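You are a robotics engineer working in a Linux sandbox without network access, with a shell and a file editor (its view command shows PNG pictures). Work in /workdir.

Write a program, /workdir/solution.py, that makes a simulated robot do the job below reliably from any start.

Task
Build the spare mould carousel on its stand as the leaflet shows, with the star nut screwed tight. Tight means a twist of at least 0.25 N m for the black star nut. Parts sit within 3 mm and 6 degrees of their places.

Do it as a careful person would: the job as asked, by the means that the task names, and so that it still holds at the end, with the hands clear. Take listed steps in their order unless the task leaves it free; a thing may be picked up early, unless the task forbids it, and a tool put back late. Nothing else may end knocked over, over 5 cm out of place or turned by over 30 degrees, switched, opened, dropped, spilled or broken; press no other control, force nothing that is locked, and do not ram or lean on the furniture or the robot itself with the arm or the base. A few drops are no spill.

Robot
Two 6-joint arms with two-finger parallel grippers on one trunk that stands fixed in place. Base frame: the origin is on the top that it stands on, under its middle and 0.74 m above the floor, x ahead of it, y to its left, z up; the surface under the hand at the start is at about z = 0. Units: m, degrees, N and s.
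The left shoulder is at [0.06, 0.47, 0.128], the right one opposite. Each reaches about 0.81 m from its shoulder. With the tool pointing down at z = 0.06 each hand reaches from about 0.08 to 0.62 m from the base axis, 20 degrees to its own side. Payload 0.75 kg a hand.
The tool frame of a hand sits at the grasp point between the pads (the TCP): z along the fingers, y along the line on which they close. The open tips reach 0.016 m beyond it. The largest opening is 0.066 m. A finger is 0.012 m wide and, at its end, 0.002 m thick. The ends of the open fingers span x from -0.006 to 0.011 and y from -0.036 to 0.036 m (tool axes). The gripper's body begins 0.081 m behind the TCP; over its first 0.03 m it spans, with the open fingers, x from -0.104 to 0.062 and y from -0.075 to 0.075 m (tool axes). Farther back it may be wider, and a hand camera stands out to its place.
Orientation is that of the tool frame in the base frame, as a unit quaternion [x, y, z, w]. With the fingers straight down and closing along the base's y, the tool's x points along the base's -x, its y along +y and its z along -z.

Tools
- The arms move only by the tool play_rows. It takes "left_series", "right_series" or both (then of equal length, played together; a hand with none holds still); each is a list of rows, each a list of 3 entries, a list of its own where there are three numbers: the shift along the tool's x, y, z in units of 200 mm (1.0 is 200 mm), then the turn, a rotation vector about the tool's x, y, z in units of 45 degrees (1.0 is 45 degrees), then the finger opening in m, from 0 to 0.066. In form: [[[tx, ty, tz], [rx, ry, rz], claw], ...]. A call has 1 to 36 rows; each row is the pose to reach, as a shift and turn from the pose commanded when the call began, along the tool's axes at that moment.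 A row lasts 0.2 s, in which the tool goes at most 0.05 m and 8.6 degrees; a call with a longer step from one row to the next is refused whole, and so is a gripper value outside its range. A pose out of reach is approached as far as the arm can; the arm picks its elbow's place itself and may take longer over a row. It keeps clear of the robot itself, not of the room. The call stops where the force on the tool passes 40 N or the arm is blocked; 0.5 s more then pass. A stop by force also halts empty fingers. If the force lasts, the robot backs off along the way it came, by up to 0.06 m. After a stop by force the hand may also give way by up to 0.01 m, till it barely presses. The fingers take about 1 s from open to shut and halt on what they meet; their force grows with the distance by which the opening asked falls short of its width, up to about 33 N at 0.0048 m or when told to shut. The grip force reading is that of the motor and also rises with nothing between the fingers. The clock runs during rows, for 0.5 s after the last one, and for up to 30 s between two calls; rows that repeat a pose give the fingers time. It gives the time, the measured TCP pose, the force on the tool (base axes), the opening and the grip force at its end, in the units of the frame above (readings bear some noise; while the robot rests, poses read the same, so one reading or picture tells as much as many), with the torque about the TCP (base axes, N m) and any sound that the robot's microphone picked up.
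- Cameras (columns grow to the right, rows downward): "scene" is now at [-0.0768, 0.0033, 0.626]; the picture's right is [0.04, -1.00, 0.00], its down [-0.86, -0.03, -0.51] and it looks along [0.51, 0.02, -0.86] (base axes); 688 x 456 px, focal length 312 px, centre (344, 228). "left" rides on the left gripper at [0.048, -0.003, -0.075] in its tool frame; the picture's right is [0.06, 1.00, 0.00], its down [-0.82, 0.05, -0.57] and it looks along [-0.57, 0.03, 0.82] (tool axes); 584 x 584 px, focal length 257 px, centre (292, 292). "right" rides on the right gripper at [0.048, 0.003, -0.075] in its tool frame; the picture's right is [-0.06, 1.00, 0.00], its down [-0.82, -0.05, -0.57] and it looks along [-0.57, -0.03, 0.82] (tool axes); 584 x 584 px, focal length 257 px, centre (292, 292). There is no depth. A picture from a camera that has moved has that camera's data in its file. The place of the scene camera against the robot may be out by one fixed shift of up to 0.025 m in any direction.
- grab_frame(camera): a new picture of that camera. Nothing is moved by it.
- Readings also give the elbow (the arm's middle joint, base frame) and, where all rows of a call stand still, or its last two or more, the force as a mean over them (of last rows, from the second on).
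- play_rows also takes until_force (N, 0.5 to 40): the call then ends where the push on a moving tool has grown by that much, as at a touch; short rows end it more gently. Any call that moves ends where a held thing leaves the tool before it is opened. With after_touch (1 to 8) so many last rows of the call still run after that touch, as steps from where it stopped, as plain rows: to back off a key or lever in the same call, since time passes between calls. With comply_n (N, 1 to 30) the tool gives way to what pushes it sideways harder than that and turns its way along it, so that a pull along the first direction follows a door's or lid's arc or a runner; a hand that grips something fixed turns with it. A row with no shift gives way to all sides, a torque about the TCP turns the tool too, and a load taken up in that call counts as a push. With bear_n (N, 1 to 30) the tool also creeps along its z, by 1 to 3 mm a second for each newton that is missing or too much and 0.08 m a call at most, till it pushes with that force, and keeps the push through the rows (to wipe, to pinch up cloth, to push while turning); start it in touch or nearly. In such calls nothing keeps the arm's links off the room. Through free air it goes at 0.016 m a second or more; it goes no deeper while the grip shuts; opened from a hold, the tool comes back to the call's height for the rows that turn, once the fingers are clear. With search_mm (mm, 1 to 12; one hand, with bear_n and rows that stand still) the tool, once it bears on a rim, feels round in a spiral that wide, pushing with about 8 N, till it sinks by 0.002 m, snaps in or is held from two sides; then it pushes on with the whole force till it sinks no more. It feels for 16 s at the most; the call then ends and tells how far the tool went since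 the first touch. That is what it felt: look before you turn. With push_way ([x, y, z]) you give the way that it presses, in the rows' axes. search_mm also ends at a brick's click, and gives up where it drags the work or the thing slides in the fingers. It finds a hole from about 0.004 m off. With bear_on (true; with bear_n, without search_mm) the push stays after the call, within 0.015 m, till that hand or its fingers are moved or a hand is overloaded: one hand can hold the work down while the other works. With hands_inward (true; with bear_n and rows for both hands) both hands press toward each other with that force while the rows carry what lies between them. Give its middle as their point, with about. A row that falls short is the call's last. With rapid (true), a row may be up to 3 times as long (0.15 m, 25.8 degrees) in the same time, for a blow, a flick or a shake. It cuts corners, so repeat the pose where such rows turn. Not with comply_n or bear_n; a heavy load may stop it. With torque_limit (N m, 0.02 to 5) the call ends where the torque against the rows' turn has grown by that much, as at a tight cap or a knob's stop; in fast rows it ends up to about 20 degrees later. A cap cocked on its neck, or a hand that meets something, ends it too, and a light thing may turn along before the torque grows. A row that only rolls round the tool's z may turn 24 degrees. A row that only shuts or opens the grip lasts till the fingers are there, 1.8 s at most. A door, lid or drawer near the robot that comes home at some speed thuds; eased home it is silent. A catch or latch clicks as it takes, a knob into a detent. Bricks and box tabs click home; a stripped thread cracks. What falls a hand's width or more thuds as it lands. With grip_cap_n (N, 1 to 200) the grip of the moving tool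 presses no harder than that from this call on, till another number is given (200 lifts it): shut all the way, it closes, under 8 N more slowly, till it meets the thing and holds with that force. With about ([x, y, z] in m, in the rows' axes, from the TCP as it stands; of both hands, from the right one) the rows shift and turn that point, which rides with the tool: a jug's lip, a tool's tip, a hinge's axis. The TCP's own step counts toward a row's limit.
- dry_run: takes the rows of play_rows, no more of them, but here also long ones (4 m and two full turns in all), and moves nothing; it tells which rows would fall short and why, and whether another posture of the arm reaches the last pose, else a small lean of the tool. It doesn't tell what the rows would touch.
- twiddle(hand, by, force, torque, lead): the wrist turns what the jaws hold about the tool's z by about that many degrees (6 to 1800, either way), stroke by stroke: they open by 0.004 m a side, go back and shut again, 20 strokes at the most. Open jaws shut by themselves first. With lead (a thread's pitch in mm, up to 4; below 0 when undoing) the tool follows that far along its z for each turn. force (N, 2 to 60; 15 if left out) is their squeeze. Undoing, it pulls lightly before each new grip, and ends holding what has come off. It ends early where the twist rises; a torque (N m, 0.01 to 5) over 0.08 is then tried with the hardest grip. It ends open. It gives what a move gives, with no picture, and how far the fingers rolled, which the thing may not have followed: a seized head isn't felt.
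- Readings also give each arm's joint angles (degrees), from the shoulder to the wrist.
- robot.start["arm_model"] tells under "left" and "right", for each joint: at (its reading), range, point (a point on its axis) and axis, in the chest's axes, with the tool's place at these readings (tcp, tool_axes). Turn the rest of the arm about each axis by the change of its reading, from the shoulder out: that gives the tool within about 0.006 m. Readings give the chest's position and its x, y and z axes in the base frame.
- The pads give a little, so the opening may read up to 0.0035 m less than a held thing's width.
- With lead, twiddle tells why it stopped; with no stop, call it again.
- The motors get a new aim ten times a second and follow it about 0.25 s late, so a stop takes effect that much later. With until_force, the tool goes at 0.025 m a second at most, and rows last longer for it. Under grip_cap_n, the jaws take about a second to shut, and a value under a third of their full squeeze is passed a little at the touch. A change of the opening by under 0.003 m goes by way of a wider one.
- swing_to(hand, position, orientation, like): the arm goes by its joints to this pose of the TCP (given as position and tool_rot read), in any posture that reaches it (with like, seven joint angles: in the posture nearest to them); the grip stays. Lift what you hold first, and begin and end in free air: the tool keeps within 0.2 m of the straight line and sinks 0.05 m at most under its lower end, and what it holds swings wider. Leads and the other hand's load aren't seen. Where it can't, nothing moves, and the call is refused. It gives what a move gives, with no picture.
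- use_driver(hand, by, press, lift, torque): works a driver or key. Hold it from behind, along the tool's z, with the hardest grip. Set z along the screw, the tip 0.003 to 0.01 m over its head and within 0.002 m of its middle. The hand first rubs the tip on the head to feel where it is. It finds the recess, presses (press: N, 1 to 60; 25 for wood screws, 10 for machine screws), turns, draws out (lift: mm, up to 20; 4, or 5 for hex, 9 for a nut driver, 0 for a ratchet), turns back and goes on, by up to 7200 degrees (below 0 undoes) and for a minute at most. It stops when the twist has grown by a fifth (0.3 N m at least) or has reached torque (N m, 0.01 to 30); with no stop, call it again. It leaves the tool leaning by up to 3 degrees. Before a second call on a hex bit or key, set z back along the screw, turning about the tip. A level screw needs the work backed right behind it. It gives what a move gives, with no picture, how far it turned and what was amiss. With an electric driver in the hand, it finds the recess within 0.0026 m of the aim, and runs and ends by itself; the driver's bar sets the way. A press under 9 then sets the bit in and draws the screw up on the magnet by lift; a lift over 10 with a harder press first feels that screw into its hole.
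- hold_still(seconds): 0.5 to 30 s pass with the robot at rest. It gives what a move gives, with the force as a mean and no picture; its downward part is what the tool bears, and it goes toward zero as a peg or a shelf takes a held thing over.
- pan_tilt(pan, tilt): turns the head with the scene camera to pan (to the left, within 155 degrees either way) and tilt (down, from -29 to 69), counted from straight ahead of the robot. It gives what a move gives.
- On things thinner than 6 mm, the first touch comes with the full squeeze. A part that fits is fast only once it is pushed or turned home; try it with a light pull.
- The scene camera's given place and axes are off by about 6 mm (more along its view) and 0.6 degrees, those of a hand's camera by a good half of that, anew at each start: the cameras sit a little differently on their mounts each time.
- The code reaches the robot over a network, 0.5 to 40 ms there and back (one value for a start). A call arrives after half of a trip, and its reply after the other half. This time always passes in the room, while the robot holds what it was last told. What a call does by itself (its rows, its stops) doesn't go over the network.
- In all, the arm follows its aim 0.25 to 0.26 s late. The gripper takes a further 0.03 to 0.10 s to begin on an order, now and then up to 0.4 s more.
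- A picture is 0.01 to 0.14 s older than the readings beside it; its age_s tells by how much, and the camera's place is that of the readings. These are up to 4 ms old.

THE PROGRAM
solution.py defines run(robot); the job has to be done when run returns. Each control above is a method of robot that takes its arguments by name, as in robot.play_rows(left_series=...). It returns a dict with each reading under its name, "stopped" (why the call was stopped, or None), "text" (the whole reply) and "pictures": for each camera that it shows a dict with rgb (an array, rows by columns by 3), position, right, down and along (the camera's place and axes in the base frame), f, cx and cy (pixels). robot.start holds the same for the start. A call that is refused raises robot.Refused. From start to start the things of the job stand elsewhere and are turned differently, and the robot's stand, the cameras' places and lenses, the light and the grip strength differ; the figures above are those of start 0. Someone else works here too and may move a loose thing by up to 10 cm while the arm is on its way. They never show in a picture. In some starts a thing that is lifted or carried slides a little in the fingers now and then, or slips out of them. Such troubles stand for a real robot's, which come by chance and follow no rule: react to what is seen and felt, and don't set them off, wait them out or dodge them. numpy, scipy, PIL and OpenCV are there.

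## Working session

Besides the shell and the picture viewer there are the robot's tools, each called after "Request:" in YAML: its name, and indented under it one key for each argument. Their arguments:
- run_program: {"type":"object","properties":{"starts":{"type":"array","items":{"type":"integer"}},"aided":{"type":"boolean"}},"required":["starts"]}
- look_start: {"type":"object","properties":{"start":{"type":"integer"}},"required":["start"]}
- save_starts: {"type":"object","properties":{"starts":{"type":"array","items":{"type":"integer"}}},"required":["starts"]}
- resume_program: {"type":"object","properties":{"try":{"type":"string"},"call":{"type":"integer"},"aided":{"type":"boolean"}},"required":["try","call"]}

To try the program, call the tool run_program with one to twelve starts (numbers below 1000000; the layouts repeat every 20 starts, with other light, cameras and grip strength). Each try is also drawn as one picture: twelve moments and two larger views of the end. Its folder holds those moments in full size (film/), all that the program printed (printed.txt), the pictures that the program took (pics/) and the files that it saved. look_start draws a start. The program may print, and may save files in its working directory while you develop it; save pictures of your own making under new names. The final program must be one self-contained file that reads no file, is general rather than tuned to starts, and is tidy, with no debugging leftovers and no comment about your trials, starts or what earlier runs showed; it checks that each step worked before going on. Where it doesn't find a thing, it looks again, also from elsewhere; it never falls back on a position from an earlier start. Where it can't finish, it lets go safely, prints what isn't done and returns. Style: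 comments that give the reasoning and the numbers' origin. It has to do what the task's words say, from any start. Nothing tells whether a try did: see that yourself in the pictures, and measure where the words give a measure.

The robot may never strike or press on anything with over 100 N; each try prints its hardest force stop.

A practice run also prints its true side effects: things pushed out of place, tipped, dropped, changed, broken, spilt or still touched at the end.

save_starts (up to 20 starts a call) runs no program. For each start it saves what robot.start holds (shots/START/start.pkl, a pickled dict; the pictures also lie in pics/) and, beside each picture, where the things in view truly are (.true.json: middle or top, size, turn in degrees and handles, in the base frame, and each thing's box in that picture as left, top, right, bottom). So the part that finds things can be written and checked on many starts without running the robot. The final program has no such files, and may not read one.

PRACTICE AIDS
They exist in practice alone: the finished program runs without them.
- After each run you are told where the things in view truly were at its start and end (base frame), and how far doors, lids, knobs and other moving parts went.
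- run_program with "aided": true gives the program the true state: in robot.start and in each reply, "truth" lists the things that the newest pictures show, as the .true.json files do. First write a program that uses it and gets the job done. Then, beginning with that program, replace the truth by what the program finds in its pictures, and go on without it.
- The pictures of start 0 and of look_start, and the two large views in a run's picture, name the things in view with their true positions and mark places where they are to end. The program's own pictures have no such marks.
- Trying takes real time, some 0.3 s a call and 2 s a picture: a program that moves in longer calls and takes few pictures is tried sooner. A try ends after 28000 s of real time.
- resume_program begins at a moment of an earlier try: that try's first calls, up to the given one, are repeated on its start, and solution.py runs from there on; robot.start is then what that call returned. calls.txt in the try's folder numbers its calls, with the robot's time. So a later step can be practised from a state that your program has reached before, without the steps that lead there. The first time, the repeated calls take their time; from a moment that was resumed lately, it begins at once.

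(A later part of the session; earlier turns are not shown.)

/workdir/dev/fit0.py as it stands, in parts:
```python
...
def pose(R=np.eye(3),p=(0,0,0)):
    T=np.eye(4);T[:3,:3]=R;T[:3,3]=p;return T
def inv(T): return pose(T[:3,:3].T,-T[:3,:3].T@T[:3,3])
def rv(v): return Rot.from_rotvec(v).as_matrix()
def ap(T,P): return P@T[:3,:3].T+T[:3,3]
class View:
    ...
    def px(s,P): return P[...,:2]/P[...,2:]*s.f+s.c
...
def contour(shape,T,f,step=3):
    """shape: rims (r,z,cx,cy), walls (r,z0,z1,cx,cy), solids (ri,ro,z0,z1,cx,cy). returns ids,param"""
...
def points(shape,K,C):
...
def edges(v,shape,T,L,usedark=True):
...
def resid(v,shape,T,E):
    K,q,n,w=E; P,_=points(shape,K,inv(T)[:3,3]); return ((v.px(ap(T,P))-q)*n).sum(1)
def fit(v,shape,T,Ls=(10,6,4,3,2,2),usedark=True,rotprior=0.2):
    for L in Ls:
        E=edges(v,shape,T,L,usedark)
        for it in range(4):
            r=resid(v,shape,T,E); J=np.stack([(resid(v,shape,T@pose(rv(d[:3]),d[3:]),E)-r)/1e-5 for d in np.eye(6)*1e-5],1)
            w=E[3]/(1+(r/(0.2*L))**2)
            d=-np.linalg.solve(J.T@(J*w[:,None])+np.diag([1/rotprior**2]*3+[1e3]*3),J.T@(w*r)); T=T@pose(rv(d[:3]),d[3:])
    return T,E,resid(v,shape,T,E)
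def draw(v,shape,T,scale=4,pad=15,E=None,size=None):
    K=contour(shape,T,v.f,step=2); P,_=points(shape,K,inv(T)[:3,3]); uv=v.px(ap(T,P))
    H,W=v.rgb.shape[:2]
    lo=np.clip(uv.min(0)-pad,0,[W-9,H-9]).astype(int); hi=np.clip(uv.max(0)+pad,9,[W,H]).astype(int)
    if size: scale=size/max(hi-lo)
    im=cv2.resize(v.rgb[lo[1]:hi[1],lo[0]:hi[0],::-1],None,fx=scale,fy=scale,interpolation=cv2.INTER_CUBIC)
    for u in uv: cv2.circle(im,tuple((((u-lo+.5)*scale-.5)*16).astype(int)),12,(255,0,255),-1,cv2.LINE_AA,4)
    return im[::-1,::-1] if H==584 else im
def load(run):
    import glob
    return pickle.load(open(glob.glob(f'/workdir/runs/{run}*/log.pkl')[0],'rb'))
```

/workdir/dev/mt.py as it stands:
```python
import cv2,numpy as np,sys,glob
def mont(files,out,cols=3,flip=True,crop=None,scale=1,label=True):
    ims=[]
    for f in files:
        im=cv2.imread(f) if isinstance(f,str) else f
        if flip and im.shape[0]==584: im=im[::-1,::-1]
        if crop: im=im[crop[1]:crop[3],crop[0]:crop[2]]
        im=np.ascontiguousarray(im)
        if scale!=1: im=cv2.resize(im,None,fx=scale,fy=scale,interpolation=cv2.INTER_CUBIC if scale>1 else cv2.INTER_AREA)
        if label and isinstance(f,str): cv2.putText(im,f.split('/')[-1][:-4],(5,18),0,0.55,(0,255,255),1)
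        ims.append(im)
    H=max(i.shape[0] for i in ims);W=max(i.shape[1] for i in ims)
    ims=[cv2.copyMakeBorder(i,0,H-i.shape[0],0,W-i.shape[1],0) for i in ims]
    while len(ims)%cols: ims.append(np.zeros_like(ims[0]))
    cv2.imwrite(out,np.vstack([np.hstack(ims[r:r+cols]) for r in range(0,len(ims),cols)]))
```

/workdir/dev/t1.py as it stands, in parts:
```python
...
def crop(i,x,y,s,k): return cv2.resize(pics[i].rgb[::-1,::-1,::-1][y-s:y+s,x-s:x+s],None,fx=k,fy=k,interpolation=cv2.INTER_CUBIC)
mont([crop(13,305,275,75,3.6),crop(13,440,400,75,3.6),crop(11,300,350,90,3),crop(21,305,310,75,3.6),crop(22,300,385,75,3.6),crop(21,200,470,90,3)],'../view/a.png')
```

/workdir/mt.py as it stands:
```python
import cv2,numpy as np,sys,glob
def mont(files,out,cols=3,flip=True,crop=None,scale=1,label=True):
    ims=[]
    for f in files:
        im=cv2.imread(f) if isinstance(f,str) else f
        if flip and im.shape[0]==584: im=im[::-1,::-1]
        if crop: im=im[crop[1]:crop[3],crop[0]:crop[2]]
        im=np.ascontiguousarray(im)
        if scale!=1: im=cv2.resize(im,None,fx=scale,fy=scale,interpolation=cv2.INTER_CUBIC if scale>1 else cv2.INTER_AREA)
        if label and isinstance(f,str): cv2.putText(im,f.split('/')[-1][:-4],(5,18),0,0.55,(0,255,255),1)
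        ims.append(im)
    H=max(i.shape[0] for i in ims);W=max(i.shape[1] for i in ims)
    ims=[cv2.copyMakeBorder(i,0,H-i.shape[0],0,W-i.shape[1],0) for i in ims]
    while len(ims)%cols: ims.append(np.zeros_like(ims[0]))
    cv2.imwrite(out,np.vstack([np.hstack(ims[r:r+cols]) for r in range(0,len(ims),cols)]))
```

View /workdir/view/a.png

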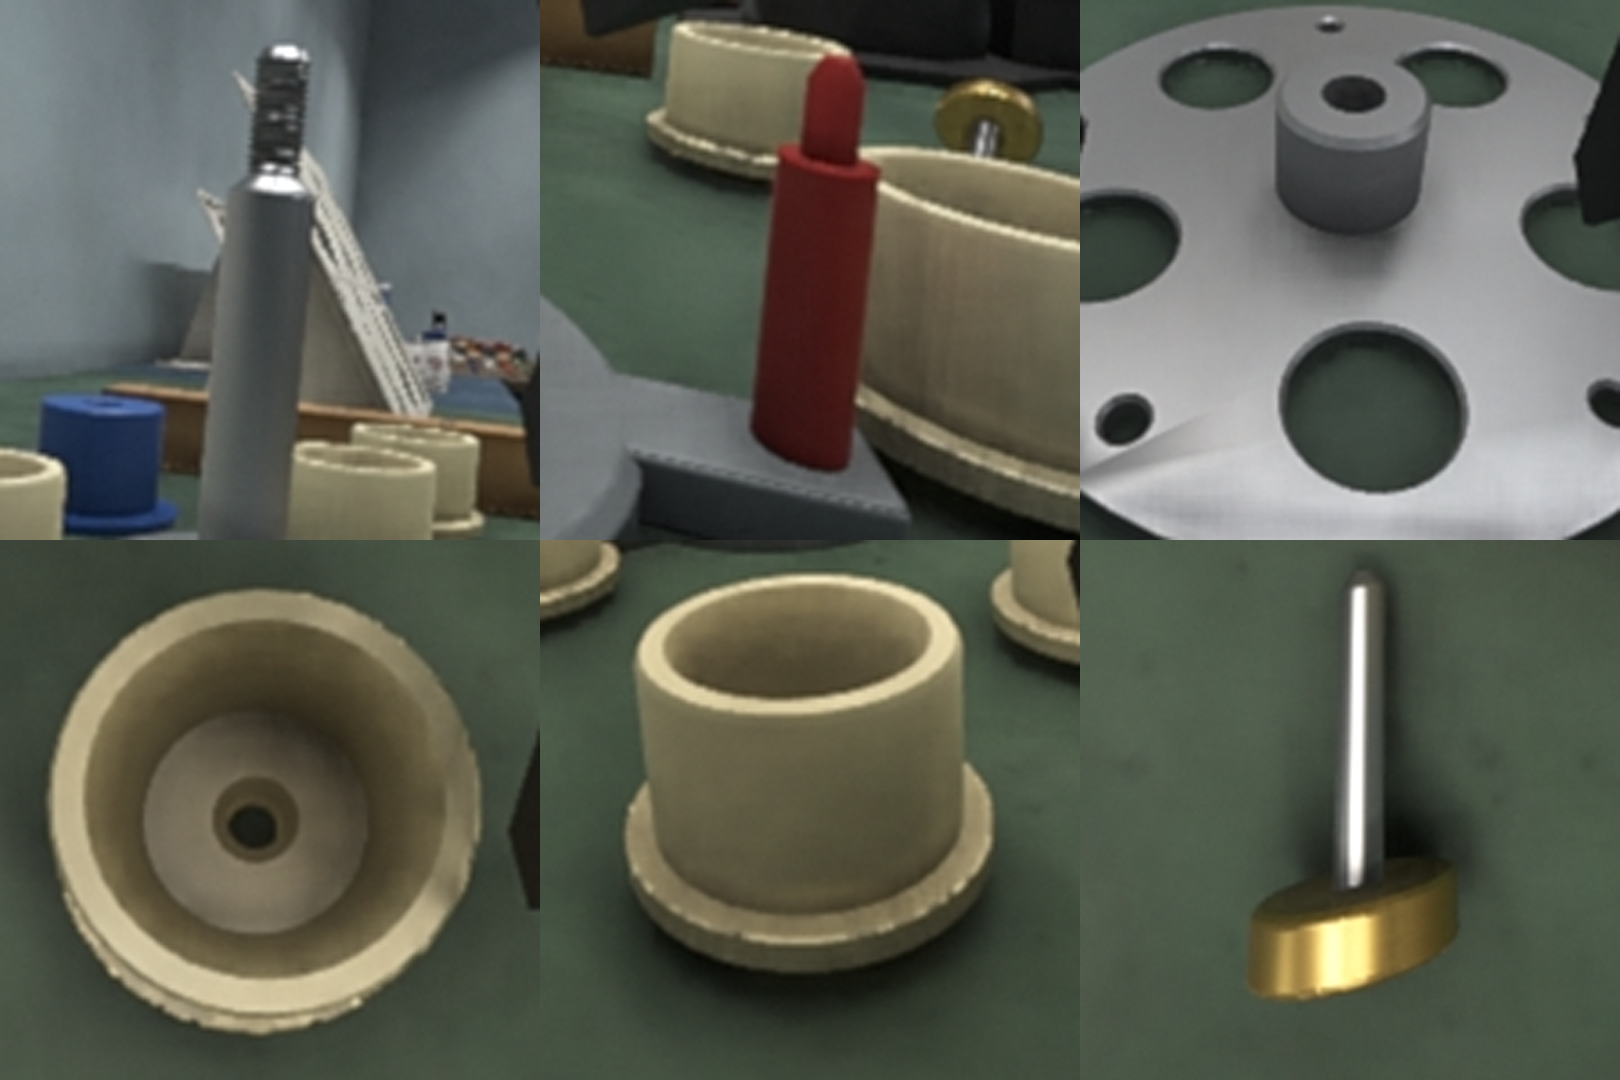

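```bash
cd /workdir/dev && cat > geo.py <<'E'
from fit0 import *
from scipy.optimize import least_squares
def ring5(r,a0): return [(r*np.cos(a),r*np.sin(a)) for a in np.radians(a0+72*np.arange(5))]
def plate(p):
    g=lambda k:p[k]*1e-3
    t=g('t')
    return dict(rims=[(0.1,t,0,0),(g('hub')-0.001,0.037,0,0),(g('bore'),0.037,0,0),(g('hub'),t,0,0)]+[(g('big'),t,*c) for c in ring5(g('Rb'),0)]+[(g('sm'),t,*c) for c in ring5(g('Rs'),36)],
      walls=[(g('hub'),t,0.036,0,0)],solids=[(g('bore'),g('hub')-.0005,t,0.037,0,0)])
PL=dict(t=5,hub=18,bore=7.5,big=19,sm=5.5,Rb=65,Rs=88)
def cup(p):
    g=lambda k:p[k]*1e-3
    return dict(rims=[(g('ro'),0.047,0,0),(g('ri'),0.047,0,0),(0.033,g('f1'),0,0),(0.033,g('f0'),0,0),(g('ro2'),g('f1'),0,0),(g('rf'),g('zf'),0,0),(g('rc'),g('zf'),0,0)],
      walls=[(g('ro2'),g('f1'),0.047,0,0)],solids=[(g('ri'),g('ro'),g('f1'),0.047,0,0),(g('ri'),0.033,g('f0'),g('f1'),0,0),(0,0.02,0,g('zf'),0,0)])
CU=dict(ro=27,ro2=27,ri=23,f0=7,f1=12,rf=18,zf=15,rc=7)
def bell(p):
    g=lambda k:p[k]*1e-3
    return dict(rims=[(g('rt'),0.05,0,0),(g('ri'),0.05,0,0),(0.0365,g('f1'),0,0),(0.0365,0,0,0),(g('ro'),g('f1'),0,0)],
      walls=[(g('ro'),g('f1'),0.05,0,0)],solids=[(g('ri'),g('rt'),g('f1'),0.05,0,0),(0.02,0.0365,0,g('f1'),0,0)])
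BE=dict(ro=26,rt=26,ri=8,f1=4)
def ring(p):
    g=lambda k:p[k]*1e-3
    return dict(rims=[(0.025,0.01,0,0),(g('ri'),0.01,0,0),(0.025,0,0,0),(g('ri'),0,0,0)],walls=[],solids=[(g('ri'),0.025,0,0.01,0,0)])
RI=dict(ri=8)
def ej(p):
    g=lambda k:p[k]*1e-3
    return dict(rims=[(0.0165,0.06,0,0),(0.0165,g('h'),0,0),(0.002,g('t'),0,0)],walls=[(0.0165,g('h'),0.06,0,0),(g('rs'),0.005,g('h'),0,0)],solids=[(0,0.0165,g('h'),0.06,0,0),(0,g('rs'),0.003,g('h'),0,0),(0,0.002,0,0.003,0,0)])
EJ=dict(h=51,rs=3.5,t=0)
def stand(p):
    g=lambda k:p[k]*1e-3
    x=-g('Rp')
    return dict(rims=[(g('rb'),0,0,0),(g('rb'),g('hb'),0,0),(g('rh'),g('hb2'),0,0),(g('rh'),g('hh'),0,0),(g('rp'),g('hh'),0,0),(g('rt')-0.001,g('ht'),0,0),(g('rp'),g('hp'),0,0),(g('rr'),g('hr'),x,0),(g('rr'),g('ha'),x,0),(0.0018,g('hq'),x,0)],
      walls=[(g('rh'),g('hb2'),g('hh'),0,0),(g('rp'),g('hh'),g('hp'),0,0),(g('rt'),g('hp')+.003,g('ht')-.001,0,0),(g('rr'),g('ha'),g('hr'),x,0),(g('rq'),g('hr'),g('hq')-.004,x,0)],
      solids=[(0,g('rb'),0,g('hb'),0,0),(0,g('rh'),0,g('hh'),0,0),(0,g('rp'),0,g('hp'),0,0),(0,g('rt')-.001,0,g('ht'),0,0),(0,g('rr'),0,g('hr'),x,0),(0,g('rq'),0,g('hq')-.004,x,0),(0,.0018,0,g('hq'),x,0),(0,0.012,0,g('ha'),-.06,0)])
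ST=dict(rb=55,hb=10,hb2=12,rh=22,hh=42,rp=7,hp=108,rt=5,ht=132,Rp=88,rr=6,hr=52,ha=8,rq=4,hq=66)
def coarse(v,shape,Tw,span=0.025,step=0.0015,yaws=(0,)):
    gx=cv2.Sobel(v.im,cv2.CV_32F,1,0)/8; gy=cv2.Sobel(v.im,cv2.CV_32F,0,1)/8
    J=[cv2.GaussianBlur(x.sum(2),(0,0),1.2) for x in (gx*gx,gx*gy,gy*gy)]
    best=(-1,None);H,W=v.rgb.shape[:2]
    for yaw in yaws:
        T=inv(v.T)@Tw@pose(rv([0,0,np.radians(yaw)]))
        K=contour(shape,T,v.f); P,D=points(shape,K,inv(T)[:3,3]); Pc=ap(T,P)
        t=v.px(ap(T,P+1e-4*D))-v.px(Pc); t/=np.linalg.norm(t,axis=1,keepdims=True)+1e-12
        g=np.arange(-span,span,step); S=np.stack(np.meshgrid(g,g,[0]),-1).reshape(-1,3)@v.T[:3,:3]
        uv=v.px(Pc[None]+S[:,None]); u=np.clip(uv[...,0]+.5,0,W-1).astype(int); w=np.clip(uv[...,1]+.5,0,H-1).astype(int)
        a,b,c=[j[w,u] for j in J]; e=(a*t[:,1]**2-2*b*t[:,0]*t[:,1]+c*t[:,0]**2); sc=((2*e-a-c)/(a+c+15)).mean(1)
        k=sc.argmax()
        if sc[k]>best[0]: best=(sc[k],pose(p=S[k])@T)
    return best[1]
def bundle(fn,p,items,fixed=(),Ls=(8,5,4,3,2,2,1.5),usedark=True,Tws=None):
    p=dict(p); keys=[k for k in p if k not in fixed]; Ts=[T for v,T in items]; vs=[v for v,T in items]
    for L in Ls:
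        Es=[edges(v,fn(p),T,L,usedark) for v,T in zip(vs,Ts)]
        def un(x): return {**p,**{k:p[k]+x[i] for i,k in enumerate(keys)}},[T@pose(rv(d[:3]*.01),d[3:]*1e-3) for T,d in zip(Ts,x[len(keys):].reshape(-1,6))]
        def f(x):
            q,T2=un(x); sh=fn(q); return np.concatenate([resid(v,sh,T,E)*np.sqrt(E[3]) for v,T,E in zip(vs,T2,Es)]+[x*0.15])
        s=least_squares(f,np.zeros(len(keys)+6*len(vs)),loss='cauchy',f_scale=0.2*L,max_nfev=15); p,Ts=un(s.x)
    print({k:round(float(x),2) for k,x in p.items()},'med',np.median(abs(s.fun)))
    return p,Ts
def rep(v,T,Tw):
    W=v.T@T; print('   read pos',W[:3,3],'err',(W[:3,3]-Tw[:3,3])*1e3,'up',np.degrees(W[:2,2]),'yaw',np.degrees(np.arctan2(W[1,0],W[0,0])).round(1))
E
cat > t2.py <<'E'
from geo import *
from mt import mont
pics=pickle.load(open('p4.pkl','rb')); out=[]
Tw=pose(rv([0,0,np.radians(10)]),[0.172,0.246,0])
it=[(pics[i],coarse(pics[i],plate(PL),Tw,yaws=range(-36,36,3))) for i in (9,10,11)]
it=[(v,fit(v,plate(PL),T,Ls=(12,10,8,6))[0]) for v,T in it]
p,Ts=bundle(plate,PL,it)
for (v,_),T in zip(it,Ts): rep(v,T,Tw); out.append(draw(v,plate(p),T,size=420))
cs=[(0.197,-0.148),(0.301,-0.214),(0.194,0.016),(0.415,-0.02)]
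L=[(20,0),(21,0),(22,0),(20,1),(22,1),(21,2),(14,2),(17,3),(27,1),(24,2)]
it=[(pics[i],coarse(pics[i],cup(CU),pose(p=[*cs[k],0]))) for i,k in L]
p,Ts=bundle(cup,CU,it)
for (v,_),T,(i,k) in zip(it,Ts,L): rep(v,T,pose(p=[*cs[k],0])); out.append(draw(v,cup(p),T,size=420))
Tw=pose(p=[0.433,-0.168,0])
it=[(pics[i],coarse(pics[i],bell(BE),Tw)) for i in (25,26,14)]
p,Ts=bundle(bell,BE,it,usedark=False)
for (v,_),T in zip(it,Ts): rep(v,T,Tw); out.append(draw(v,bell(p),T,size=420))
mont(out,'../view/a.png',cols=4,flip=False)
E
python3 t2.py
```

```text
{'t': 6.8, 'hub': 19.14, 'bore': 8.0, 'big': 19.27, 'sm': 5.49, 'Rb': 66.23, 'Rs': 85.36} med 0.08721880528885088
   read pos [0.1766 0.2446 0.0014] err [ 4.5773 -1.3951  1.4114] up [0.5227 1.3386] yaw 24.3
   read pos [0.1765 0.2431 0.0007] err [ 4.4843 -2.9449  0.7136] up [0.5985 1.9405] yaw 24.5
   read pos [0.1677 0.2396 0.0044] err [-4.3282 -6.4125  4.3603] up [-0.3232  0.4118] yaw 24.0
{'ro': 27.08, 'ro2': 27.95, 'ri': 22.89, 'f0': 12.45, 'f1': 12.45, 'rf': 17.65, 'zf': 17.12, 'rc': 6.79} med 0.12423869452690112
   read pos [ 0.2013 -0.1549 -0.0018] err [ 4.3251 -6.9203 -1.7851] up [-0.638   2.0492] yaw 1.9
   read pos [ 0.2006 -0.1534  0.    ] err [ 3.5696 -5.4245  0.0062] up [-0.3575  1.4701] yaw 0.3
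   read pos [ 0.2044 -0.1516 -0.0037] err [ 7.3586 -3.5615 -3.7402] up [-1.1872  1.6861] yaw -3.7
   read pos [ 0.3051 -0.2195  0.0017] err [ 4.1241 -5.5139  1.7301] up [-0.6213  1.9065] yaw 2.4
   read pos [ 0.3075 -0.2175  0.0003] err [ 6.4637 -3.4892  0.2954] up [-1.307   1.6239] yaw -9.7
   read pos [ 0.1945  0.0095 -0.0058] err [ 0.5006 -6.4554 -5.7862] up [-0.6119  1.9951] yaw -1.6
   read pos [0.191  0.0199 0.0055] err [-2.9733  3.9439  5.4799] up [0.4822 0.2116] yaw -0.0
   read pos [ 0.407  -0.0263  0.0027] err [-7.9655 -6.2502  2.6941] up [0.6933 0.3348] yaw 0.4
   read pos [ 0.2992 -0.222  -0.0036] err [-1.8175 -7.9723 -3.5932] up [0.7607 2.0276] yaw -0.1
   read pos [ 0.1956  0.0109 -0.0071] err [ 1.5892 -5.0728 -7.1267] up [-1.0116  1.8098] yaw -12.6
{'ro': 26.8, 'rt': 26.69, 'ri': 8.27, 'f1': 5.22} med 0.17969776336907378
   read pos [ 0.4333 -0.1718 -0.0028] err [ 0.3266 -3.8352 -2.7823] up [-0.2222  1.5079] yaw 0.0
   read pos [ 0.4337 -0.1691 -0.006 ] err [ 0.6604 -1.111  -6.0495] up [-0.5404  1.1869] yaw 0.9
   read pos [ 0.4198 -0.1831 -0.0004] err [-13.2316 -15.0759  -0.4236] up [-0.018   1.6359] yaw -0.1
```

View /workdir/view/a.png

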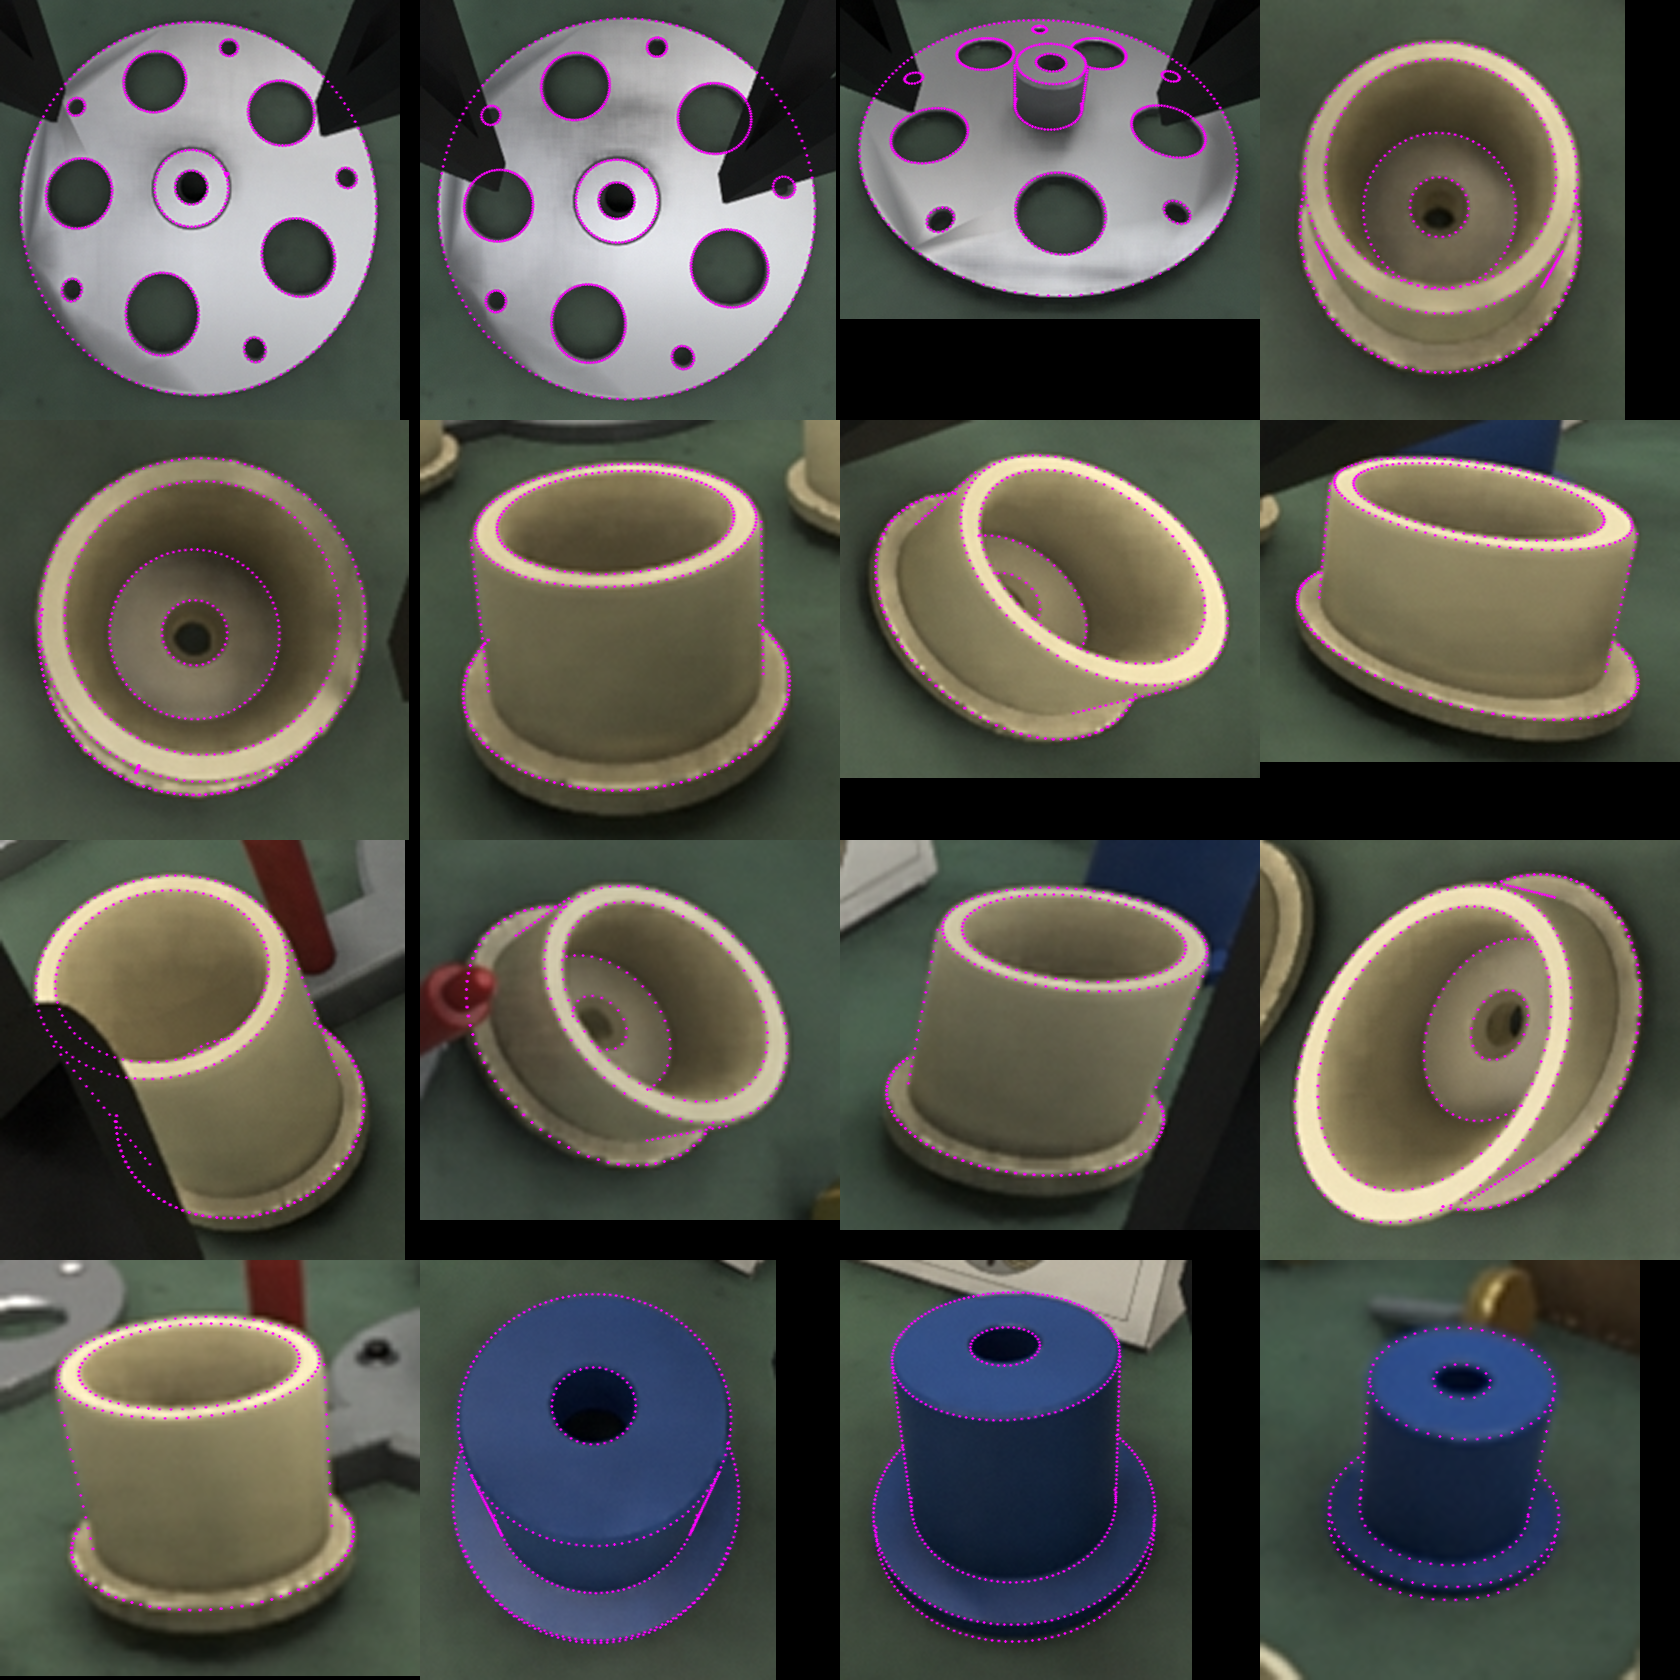

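```bash
cd /workdir/dev && cat > t3.py <<'E'
from geo import *
from mt import mont
pics=pickle.load(open('p4.pkl','rb')); out=[]
Tw=pose(p=[0.315,0.038,0])
ST.update(Rp=85.3)
it=[(pics[i],coarse(pics[i],stand(ST),Tw,span=0.03,yaws=range(-6,7,3))) for i in (12,13,14,20,23,11)]
p,Ts=bundle(stand,ST,it,fixed=('Rp',),Ls=(12,10,8,6,5,4,3,2,2),usedark=False)
for (v,_),T in zip(it,Ts): rep(v,T,Tw); out.append(draw(v,stand(p),T,size=420))
Tw=pose(p=[0.493,0.387,0])
it=[(pics[i],coarse(pics[i],ring(RI),Tw)) for i in (19,)]
p,Ts=bundle(ring,RI,it,usedark=False)
for (v,_),T in zip(it,Ts): rep(v,T,Tw); out.append(draw(v,ring(p),T,size=420))
def ejT(c,yaw):
    R=rv([0,0,np.radians(yaw-90)])@rv([0,np.radians(75),0]); return pose(R,np.array(c)-R[:,2]*0.03)
L=[(21,[0.112,-0.179,0.011],-26),(23,[0.112,-0.179,0.011],-26),(24,[0.112,-0.179,0.011],-26),(23,[0.15,-0.276,0.011],138),(25,[0.489,-0.253,0.011],-92)]
it=[(pics[i],coarse(pics[i],ej(EJ),ejT(c,y))) for i,c,y in L]
p,Ts=bundle(ej,EJ,it,usedark=False,fixed=('t',))
for (v,_),T,(i,c,y) in zip(it,Ts,L): rep(v,T,ejT(c,y)); out.append(draw(v,ej(p),T,size=420))
mont(out,'../view/a.png',cols=4,flip=False)
E
python3 t3.py
```

```text
{'rb': 62.09, 'hb': 9.02, 'hb2': 11.13, 'rh': 26.64, 'hh': 50.23, 'rp': 8.06, 'hp': 117.2, 'rt': 2.03, 'ht': 127.37, 'Rp': 85.3, 'rr': 6.65, 'hr': 56.97, 'ha': 12.17, 'rq': 3.71, 'hq': 73.38} med 0.23887528964402188
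   read pos [0.3165 0.0427 0.0049] err [1.4971 4.6947 4.9378] up [-0.7048  0.2663] yaw -3.5
   read pos [0.3227 0.041  0.0076] err [7.654  3.0133 7.576 ] up [-2.4436 -0.3695] yaw -5.1
   read pos [0.3187 0.0452 0.0011] err [3.7257 7.1741 1.1251] up [ 1.0622 -0.2836] yaw -3.8
   read pos [ 0.323   0.0456 -0.0086] err [ 7.9848  7.5679 -8.586 ] up [-0.877   1.5243] yaw 0.4
   read pos [ 0.3251  0.0482 -0.0072] err [10.0942 10.2495 -7.1506] up [-1.383   1.1546] yaw 0.2
   read pos [0.3048 0.0314 0.0063] err [-10.23    -6.6338   6.2533] up [-1.0949  1.4921] yaw -2.3
{'ri': 8.35} med 0.20506247504220315
   read pos [ 0.4991  0.3839 -0.0009] err [ 6.122  -3.134  -0.8855] up [-0.3286  0.1624] yaw -0.8
{'h': 50.86, 'rs': 3.16, 't': 0.0} med 0.2393112533585679
   read pos [ 0.1248 -0.1633 -0.0071] err [  0.1383 -10.3797 -10.3123] up [-24.5615 -49.8476] yaw -117.8
   read pos [ 0.1314 -0.1587 -0.003 ] err [ 6.6678 -5.7598 -6.2148] up [-24.3566 -49.468 ] yaw -115.2
   read pos [ 0.1298 -0.1572 -0.0027] err [ 5.1273 -4.2375 -5.9609] up [-23.5333 -49.7845] yaw -111.9
   read pos [ 0.1421 -0.3065 -0.0054] err [11.4575 -8.925  -8.6759] up [37.4959 41.6889] yaw 53.3
   read pos [ 0.5204 -0.2575  0.0045] err [ 2.4504 -3.5373  1.2148] up [-55.9708   2.2744] yaw 175.1
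```

View /workdir/view/a.png

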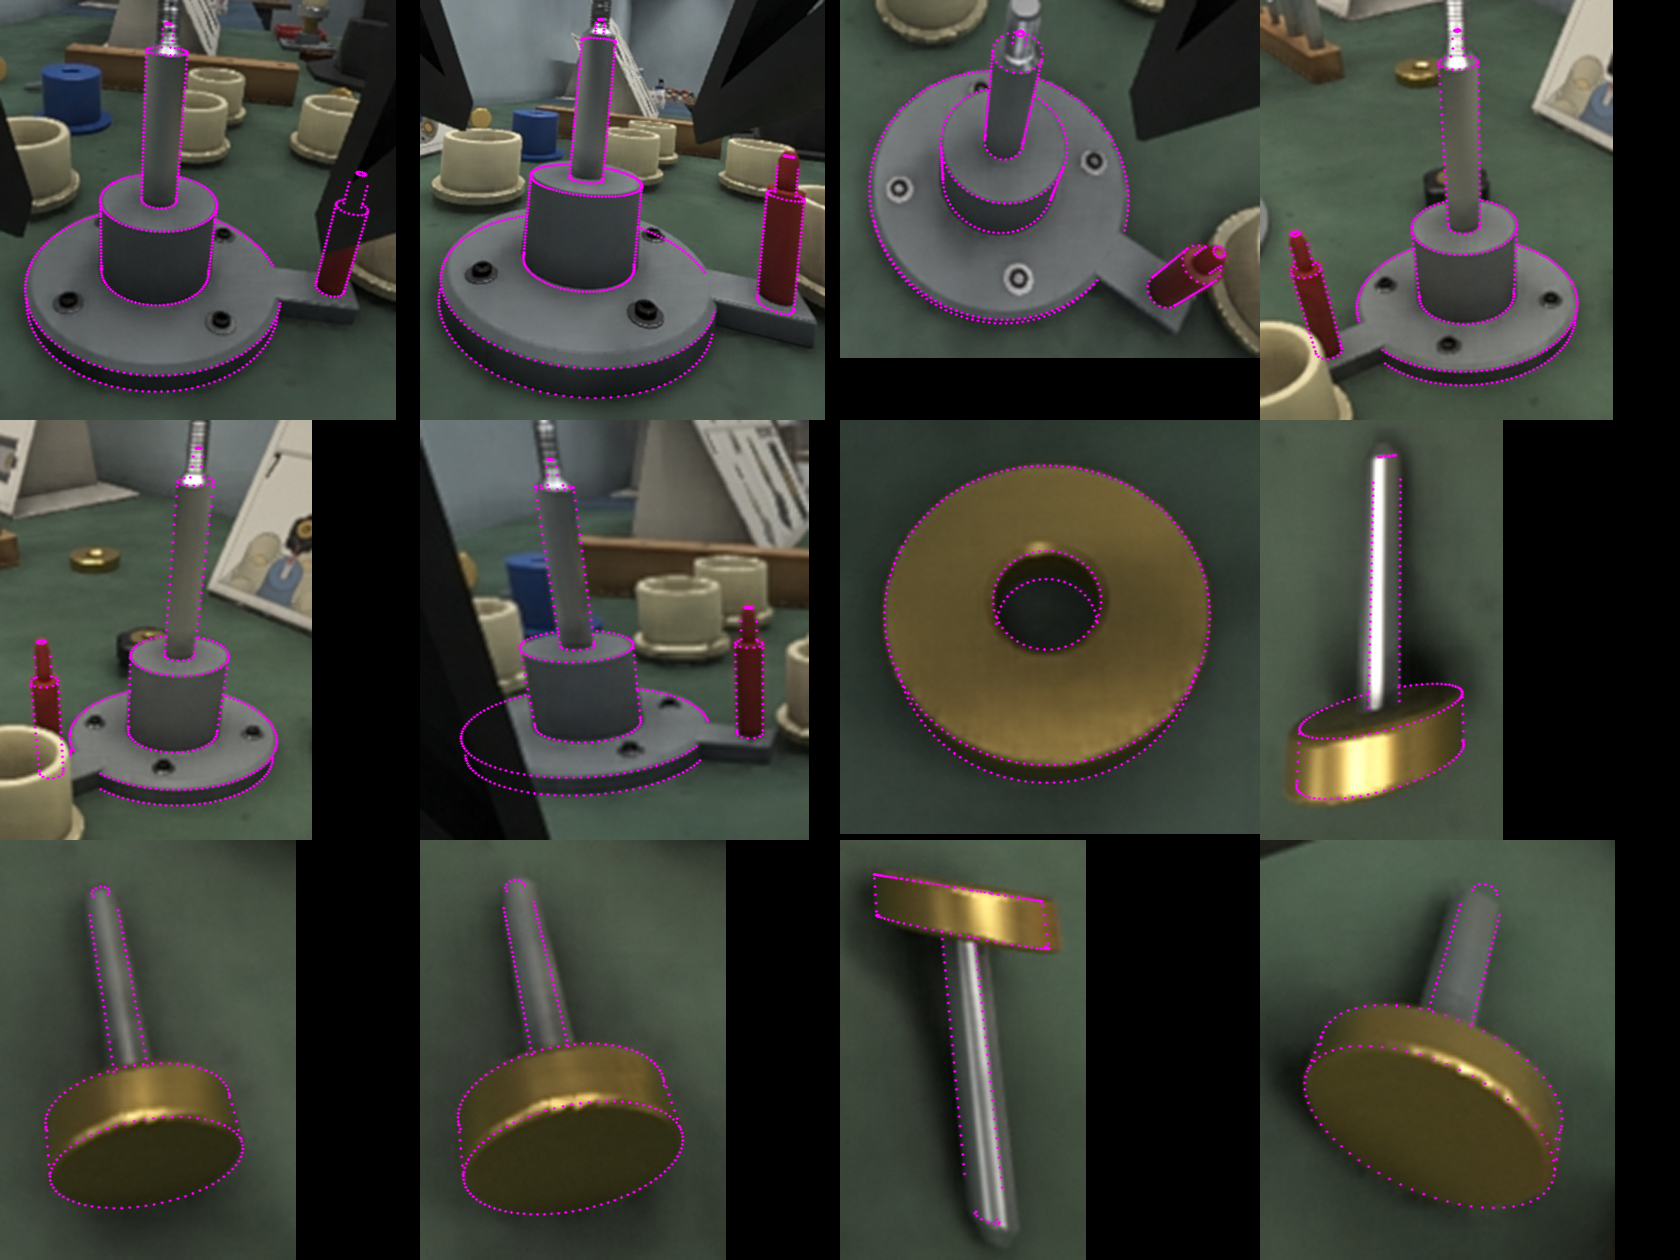

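```bash
cd /workdir && cat > solution.py <<'E'
import numpy as np, pickle
from scipy.spatial.transform import Rotation as Rot
np.set_printoptions(precision=1,suppress=True,linewidth=200)
def down(yaw=0, pitch=0, roll=0):
    return (Rot.from_euler('z', yaw, degrees=True)*Rot.from_euler('y', -pitch, degrees=True)*Rot.from_euler('x', roll, degrees=True)*Rot.from_quat([0,1,0,0]))

def run(robot):
    log=[]; st={}
    P=np.array([t for t in robot.start['truth'] if t['name']=='index plate'][0]['centre']) if isinstance(robot.start['truth'],list) else None
    def rec(tag,r):
        st['r']=r; log.append((tag,r,st['p'].copy(),st['R'].as_matrix()))
        if tag!='pic':
            e=(np.array(r['left_position'])-st['p'])*1e3; a=(Rot.from_quat(r['left_tool_rot'])*st['R'].inv()).as_rotvec(degrees=True)
            print(tag,r['time_s'],'err',e,a,'F',r['left_wrist_force'],r['stopped'],list(r['pictures']))
    def go(p,R):
        try:
            r=robot.swing_to(hand='left', position=list(p), orientation=list(R.as_quat())); st['p']=np.array(p); st['R']=R; rec('swing',r); return True
        except robot.Refused as e:
            print('refused',p,e)
    def mv(d,n=1,hold=0,w=0.066,tag='mv'):
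        t=st['R'].inv().apply(d)/0.2
        rows=[[list(t*min(1,(i+1)/n)),[0,0,0],w] for i in range(n+hold)]
        r=robot.play_rows(left_series=rows); st['p']=st['p']+d; rec(tag+str(np.array(d)*1e3),r)
    def pic(): rec('pic',robot.grab_frame(camera='left'))
    base=np.array([P[0]+0.04,P[1]-0.04,0.12])
    go(base+[0,0,0.08],down(-50)); go(base,down(-50))
    for s in (0.5,1,2,4,8): rec('hold',robot.hold_still(seconds=s))
    for ax in range(3):
        for d in (1,1,2,4,-1,-1,-2,-4,-4,-4,8):
            mv(np.eye(3)[ax]*d*1e-3)
    mv([0,0,0.05],3); mv([0,0,0],1,4); mv([0,0,-0.05],3); mv([0,0,0],1,4)
    for w in (0.05,0.035,0.02,0.0,0.066): mv([0,0,0],1,4,w,'w%.3f'%w)
    rng=np.random.default_rng(1)
    for i in range(36):
        yaw=rng.uniform(-170,110); pitch=rng.uniform(-15,35); roll=rng.uniform(-15,15); R=down(yaw,pitch,roll)
        d=rng.uniform(0.19,0.3); look=R.apply([-0.35,0,0.937]); p=np.array([P[0],P[1],0.02])-look*d-R.apply([0.048,0,-0.075])
        if p[2]<0.12 or np.hypot(p[0]-0.06,p[1]-0.47)<0.22 or np.hypot(p[0],p[1])<0.2 or np.hypot(p[0]-0.32,p[1]-0.04)<0.17: continue
        go(st['p']*[1,1,0]+[0,0,0.24],down(-50)) if 0 else None
        if go(p,R): pic()
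    pickle.dump(log,open('log.pkl','wb'))
E
```

```text
(no output)
```

Request:
run_program:
  starts: [0]
  aided: true

```text
start 0: the program ran to its end; ended at 115 s after 97 calls; force stops 0; side effects: none; picture: runs/005_start0/film.png
truly, at the start (base frame, m): brass thrust ring middle [0.493, 0.387, 0.005], turned -124.0 degrees; index plate middle [0.172, 0.246, 0.019], turned 10.0 degrees; nylon cup mould middle [0.415, -0.02, 0.024], turned -173.0 degrees; brass ejector middle [0.109, 0.003, 0.011], turned 154.0 degrees; nylon cup mould middle [0.197, -0.148, 0.024], turned -14.0 degrees; brass ejector middle [0.582, -0.287, 0.011], turned -127.0 degrees; nylon cup mould middle [0.317, -0.121, 0.024], turned -175.0 degrees; brass ejector middle [0.112, -0.179, 0.011], turned -26.0 degrees; nylon cup mould middle [0.301, -0.214, 0.024], turned 164.0 degrees; brass ejector middle [0.489, -0.253, 0.011], turned -92.0 degrees; nylon cup mould middle [0.194, 0.016, 0.024], turned 98.0 degrees; brass ejector middle [0.15, -0.276, 0.011], turned 138.0 degrees; blue clamp bell middle [0.433, -0.168, 0.025], turned 120.0 degrees; black star nut middle [0.383, 0.156, 0.01], turned -58.0 degrees; carousel leaflet middle [0.615, 0.04, 0.133], turned -91.0 degrees; guide pillar middle [0.42, 0.455, 0.066], turned -90.0 degrees
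truly, at the end (base frame, m): brass thrust ring middle [0.493, 0.387, 0.005], turned -124.0 degrees; index plate middle [0.172, 0.246, 0.019], turned 10.0 degrees; nylon cup mould middle [0.415, -0.02, 0.024], turned -173.0 degrees; brass ejector middle [0.109, 0.003, 0.011], turned 154.0 degrees; nylon cup mould middle [0.197, -0.148, 0.024], turned -14.0 degrees; brass ejector middle [0.582, -0.287, 0.011], turned -127.0 degrees; nylon cup mould middle [0.317, -0.121, 0.024], turned -175.0 degrees; brass ejector middle [0.112, -0.179, 0.011], turned -26.0 degrees; nylon cup mould middle [0.301, -0.214, 0.024], turned 164.0 degrees; brass ejector middle [0.489, -0.253, 0.011], turned -92.0 degrees; nylon cup mould middle [0.194, 0.016, 0.024], turned 98.0 degrees; brass ejector middle [0.15, -0.276, 0.011], turned 138.0 degrees; blue clamp bell middle [0.433, -0.168, 0.025], turned 120.0 degrees; black star nut middle [0.383, 0.156, 0.01], turned -58.0 degrees; guide pillar middle [0.42, 0.455, 0.066], turned -90.0 degrees; punch plate middle [0.245, 0.535, 0.008], turned -90.0 degrees
[]
mv[0. 0. 0.] 46.8 err [ -1.8   2.8 -10.3] [1.6 1.  0. ] F [0.0, -0.5, -5.7] None []
mv[  0.   0. -50.] 48.0 err [-0.8  0.1  0.4] [0.4 0.3 0.1] F [-0.4, -2.3, 4.5] None []
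mv[0. 0. 0.] 49.5 err [-0.9  0.3 -0.1] [0.4 0.3 0.1] F [0.5, -1.1, 4.2] None []
w0.050[0. 0. 0.] 51.1 err [-0.8  0.9 -1.6] [0.5 0.3 0.1] F [1.2, -2.5, 3.6] None []
w0.035[0. 0. 0.] 52.9 err [-0.7  1.2 -1.8] [ 0.4  0.3 -0.1] F [-1.6, -0.2, 2.9] None []
w0.020[0. 0. 0.] 54.6 err [-0.5  1.3 -2. ] [ 0.4  0.3 -0.1] F [1.0, -2.5, 3.5] None []
w0.000[0. 0. 0.] 56.3 err [-0.3  1.4 -2.1] [ 0.4  0.3 -0.1] F [0.9, -2.0, 3.8] None []
w0.066[0. 0. 0.] 58.6 err [ 0.   1.6 -2.2] [ 0.4  0.3 -0.1] F [0.2, 1.2, 1.3] None []
swing 59.8 err [ 0.5  2.  -9.4] [ 1.4  0.3 -0.1] F [-0.5, -0.1, -5.6] None []
swing 62.2 err [-0.4  0.7 -4.6] [1.  0.8 0.1] F [4.3, -5.2, 0.7] None []
swing 65.5 err [-0.3  1.4 -8.8] [1.3 0.4 0.1] F [0.3, -0.3, -6.4] None []
swing 66.9 err [-2.4  2.6 -4.4] [ 0.7  0.3 -0.2] F [-3.9, 7.5, -2.7] None []
swing 68.4 err [-1.2 -0.6 -4. ] [ 1.2 -0.2  0.5] F [-2.8, -7.7, 1.7] None []
swing 72.1 err [-0.5  0.4 -0.5] [ 0.5 -0.  -0.2] F [-0.2, -0.6, 4.2] None []
swing 75.9 err [-0.8 -0.1 -1.5] [ 0.2  0.5 -0.3] F [-0.3, -3.4, 2.6] None []
swing 77.1 err [-0.3  3.2 -5.5] [ 1.  -0.1 -0.3] F [-1.1, 8.1, -4.6] None []
swing 78.3 err [-2.1  2.3 -4.9] [ 0.6  0.3 -0.5] F [-3.1, 10.1, -1.5] None []
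swing 81.1 err [-0.5 -1.2 -3.9] [1.1 0.5 0.2] F [1.8, -9.0, 2.8] None []
swing 83.9 err [ 0.2  0.  -3.7] [1.2 0.2 0.1] F [1.5, -6.9, 2.9] None []
swing 85.0 err [-1.7  5.  -3.8] [ 0.7  0.2 -0.4] F [-3.0, 5.6, -0.1] None []
swing 86.5 err [-0.5  3.8 -8.7] [1.8 0.4 0.4] F [-0.4, -0.4, -6.0] None []
swing 87.6 err [-0.4  1.2 -4.3] [ 1.   0.5 -0.5] F [6.3, -6.2, 1.1] None []
swing 89.6 err [-0.4 -0.  -3. ] [1.  0.3 0.3] F [1.6, -7.2, 2.3] None []
swing 90.7 err [-1.7  2.9 -5.4] [0.9 0.1 0.1] F [-4.0, 5.2, -4.3] None []
swing 92.8 err [ 0.7  0.1 -4.3] [1.  1.1 0. ] F [6.6, -4.9, 1.7] None []
swing 96.1 err [-0.8  3.2 -5.1] [ 0.7  0.3 -0.1] F [-1.0, 6.6, -3.6] None []
swing 97.2 err [ 0.1  0.3 -4. ] [ 1.5  0.5 -0.4] F [2.9, -7.4, 2.8] None []
swing 101.8 err [-1.   0.9 -4. ] [0.9 0.4 0.7] F [2.3, -5.2, 0.2] None []
swing 106.2 err [-0.8 -0.2 -1. ] [ 0.2  0.4 -0.2] F [0.2, -1.4, 2.4] None []
swing 108.8 err [-1.7  2.3 -7.9] [1.1 1.  0.2] F [0.8, -0.1, -5.8] None []
swing 111.6 err [-0.3  1.  -0.9] [0.4 0.1 0.3] F [-1.3, -0.5, 3.4] None []
swing 115.2 err [-3.9  4.2 -4.4] [ 1.2  0.7 -0.3] F [-5.7, 5.7, -1.9] None []
```

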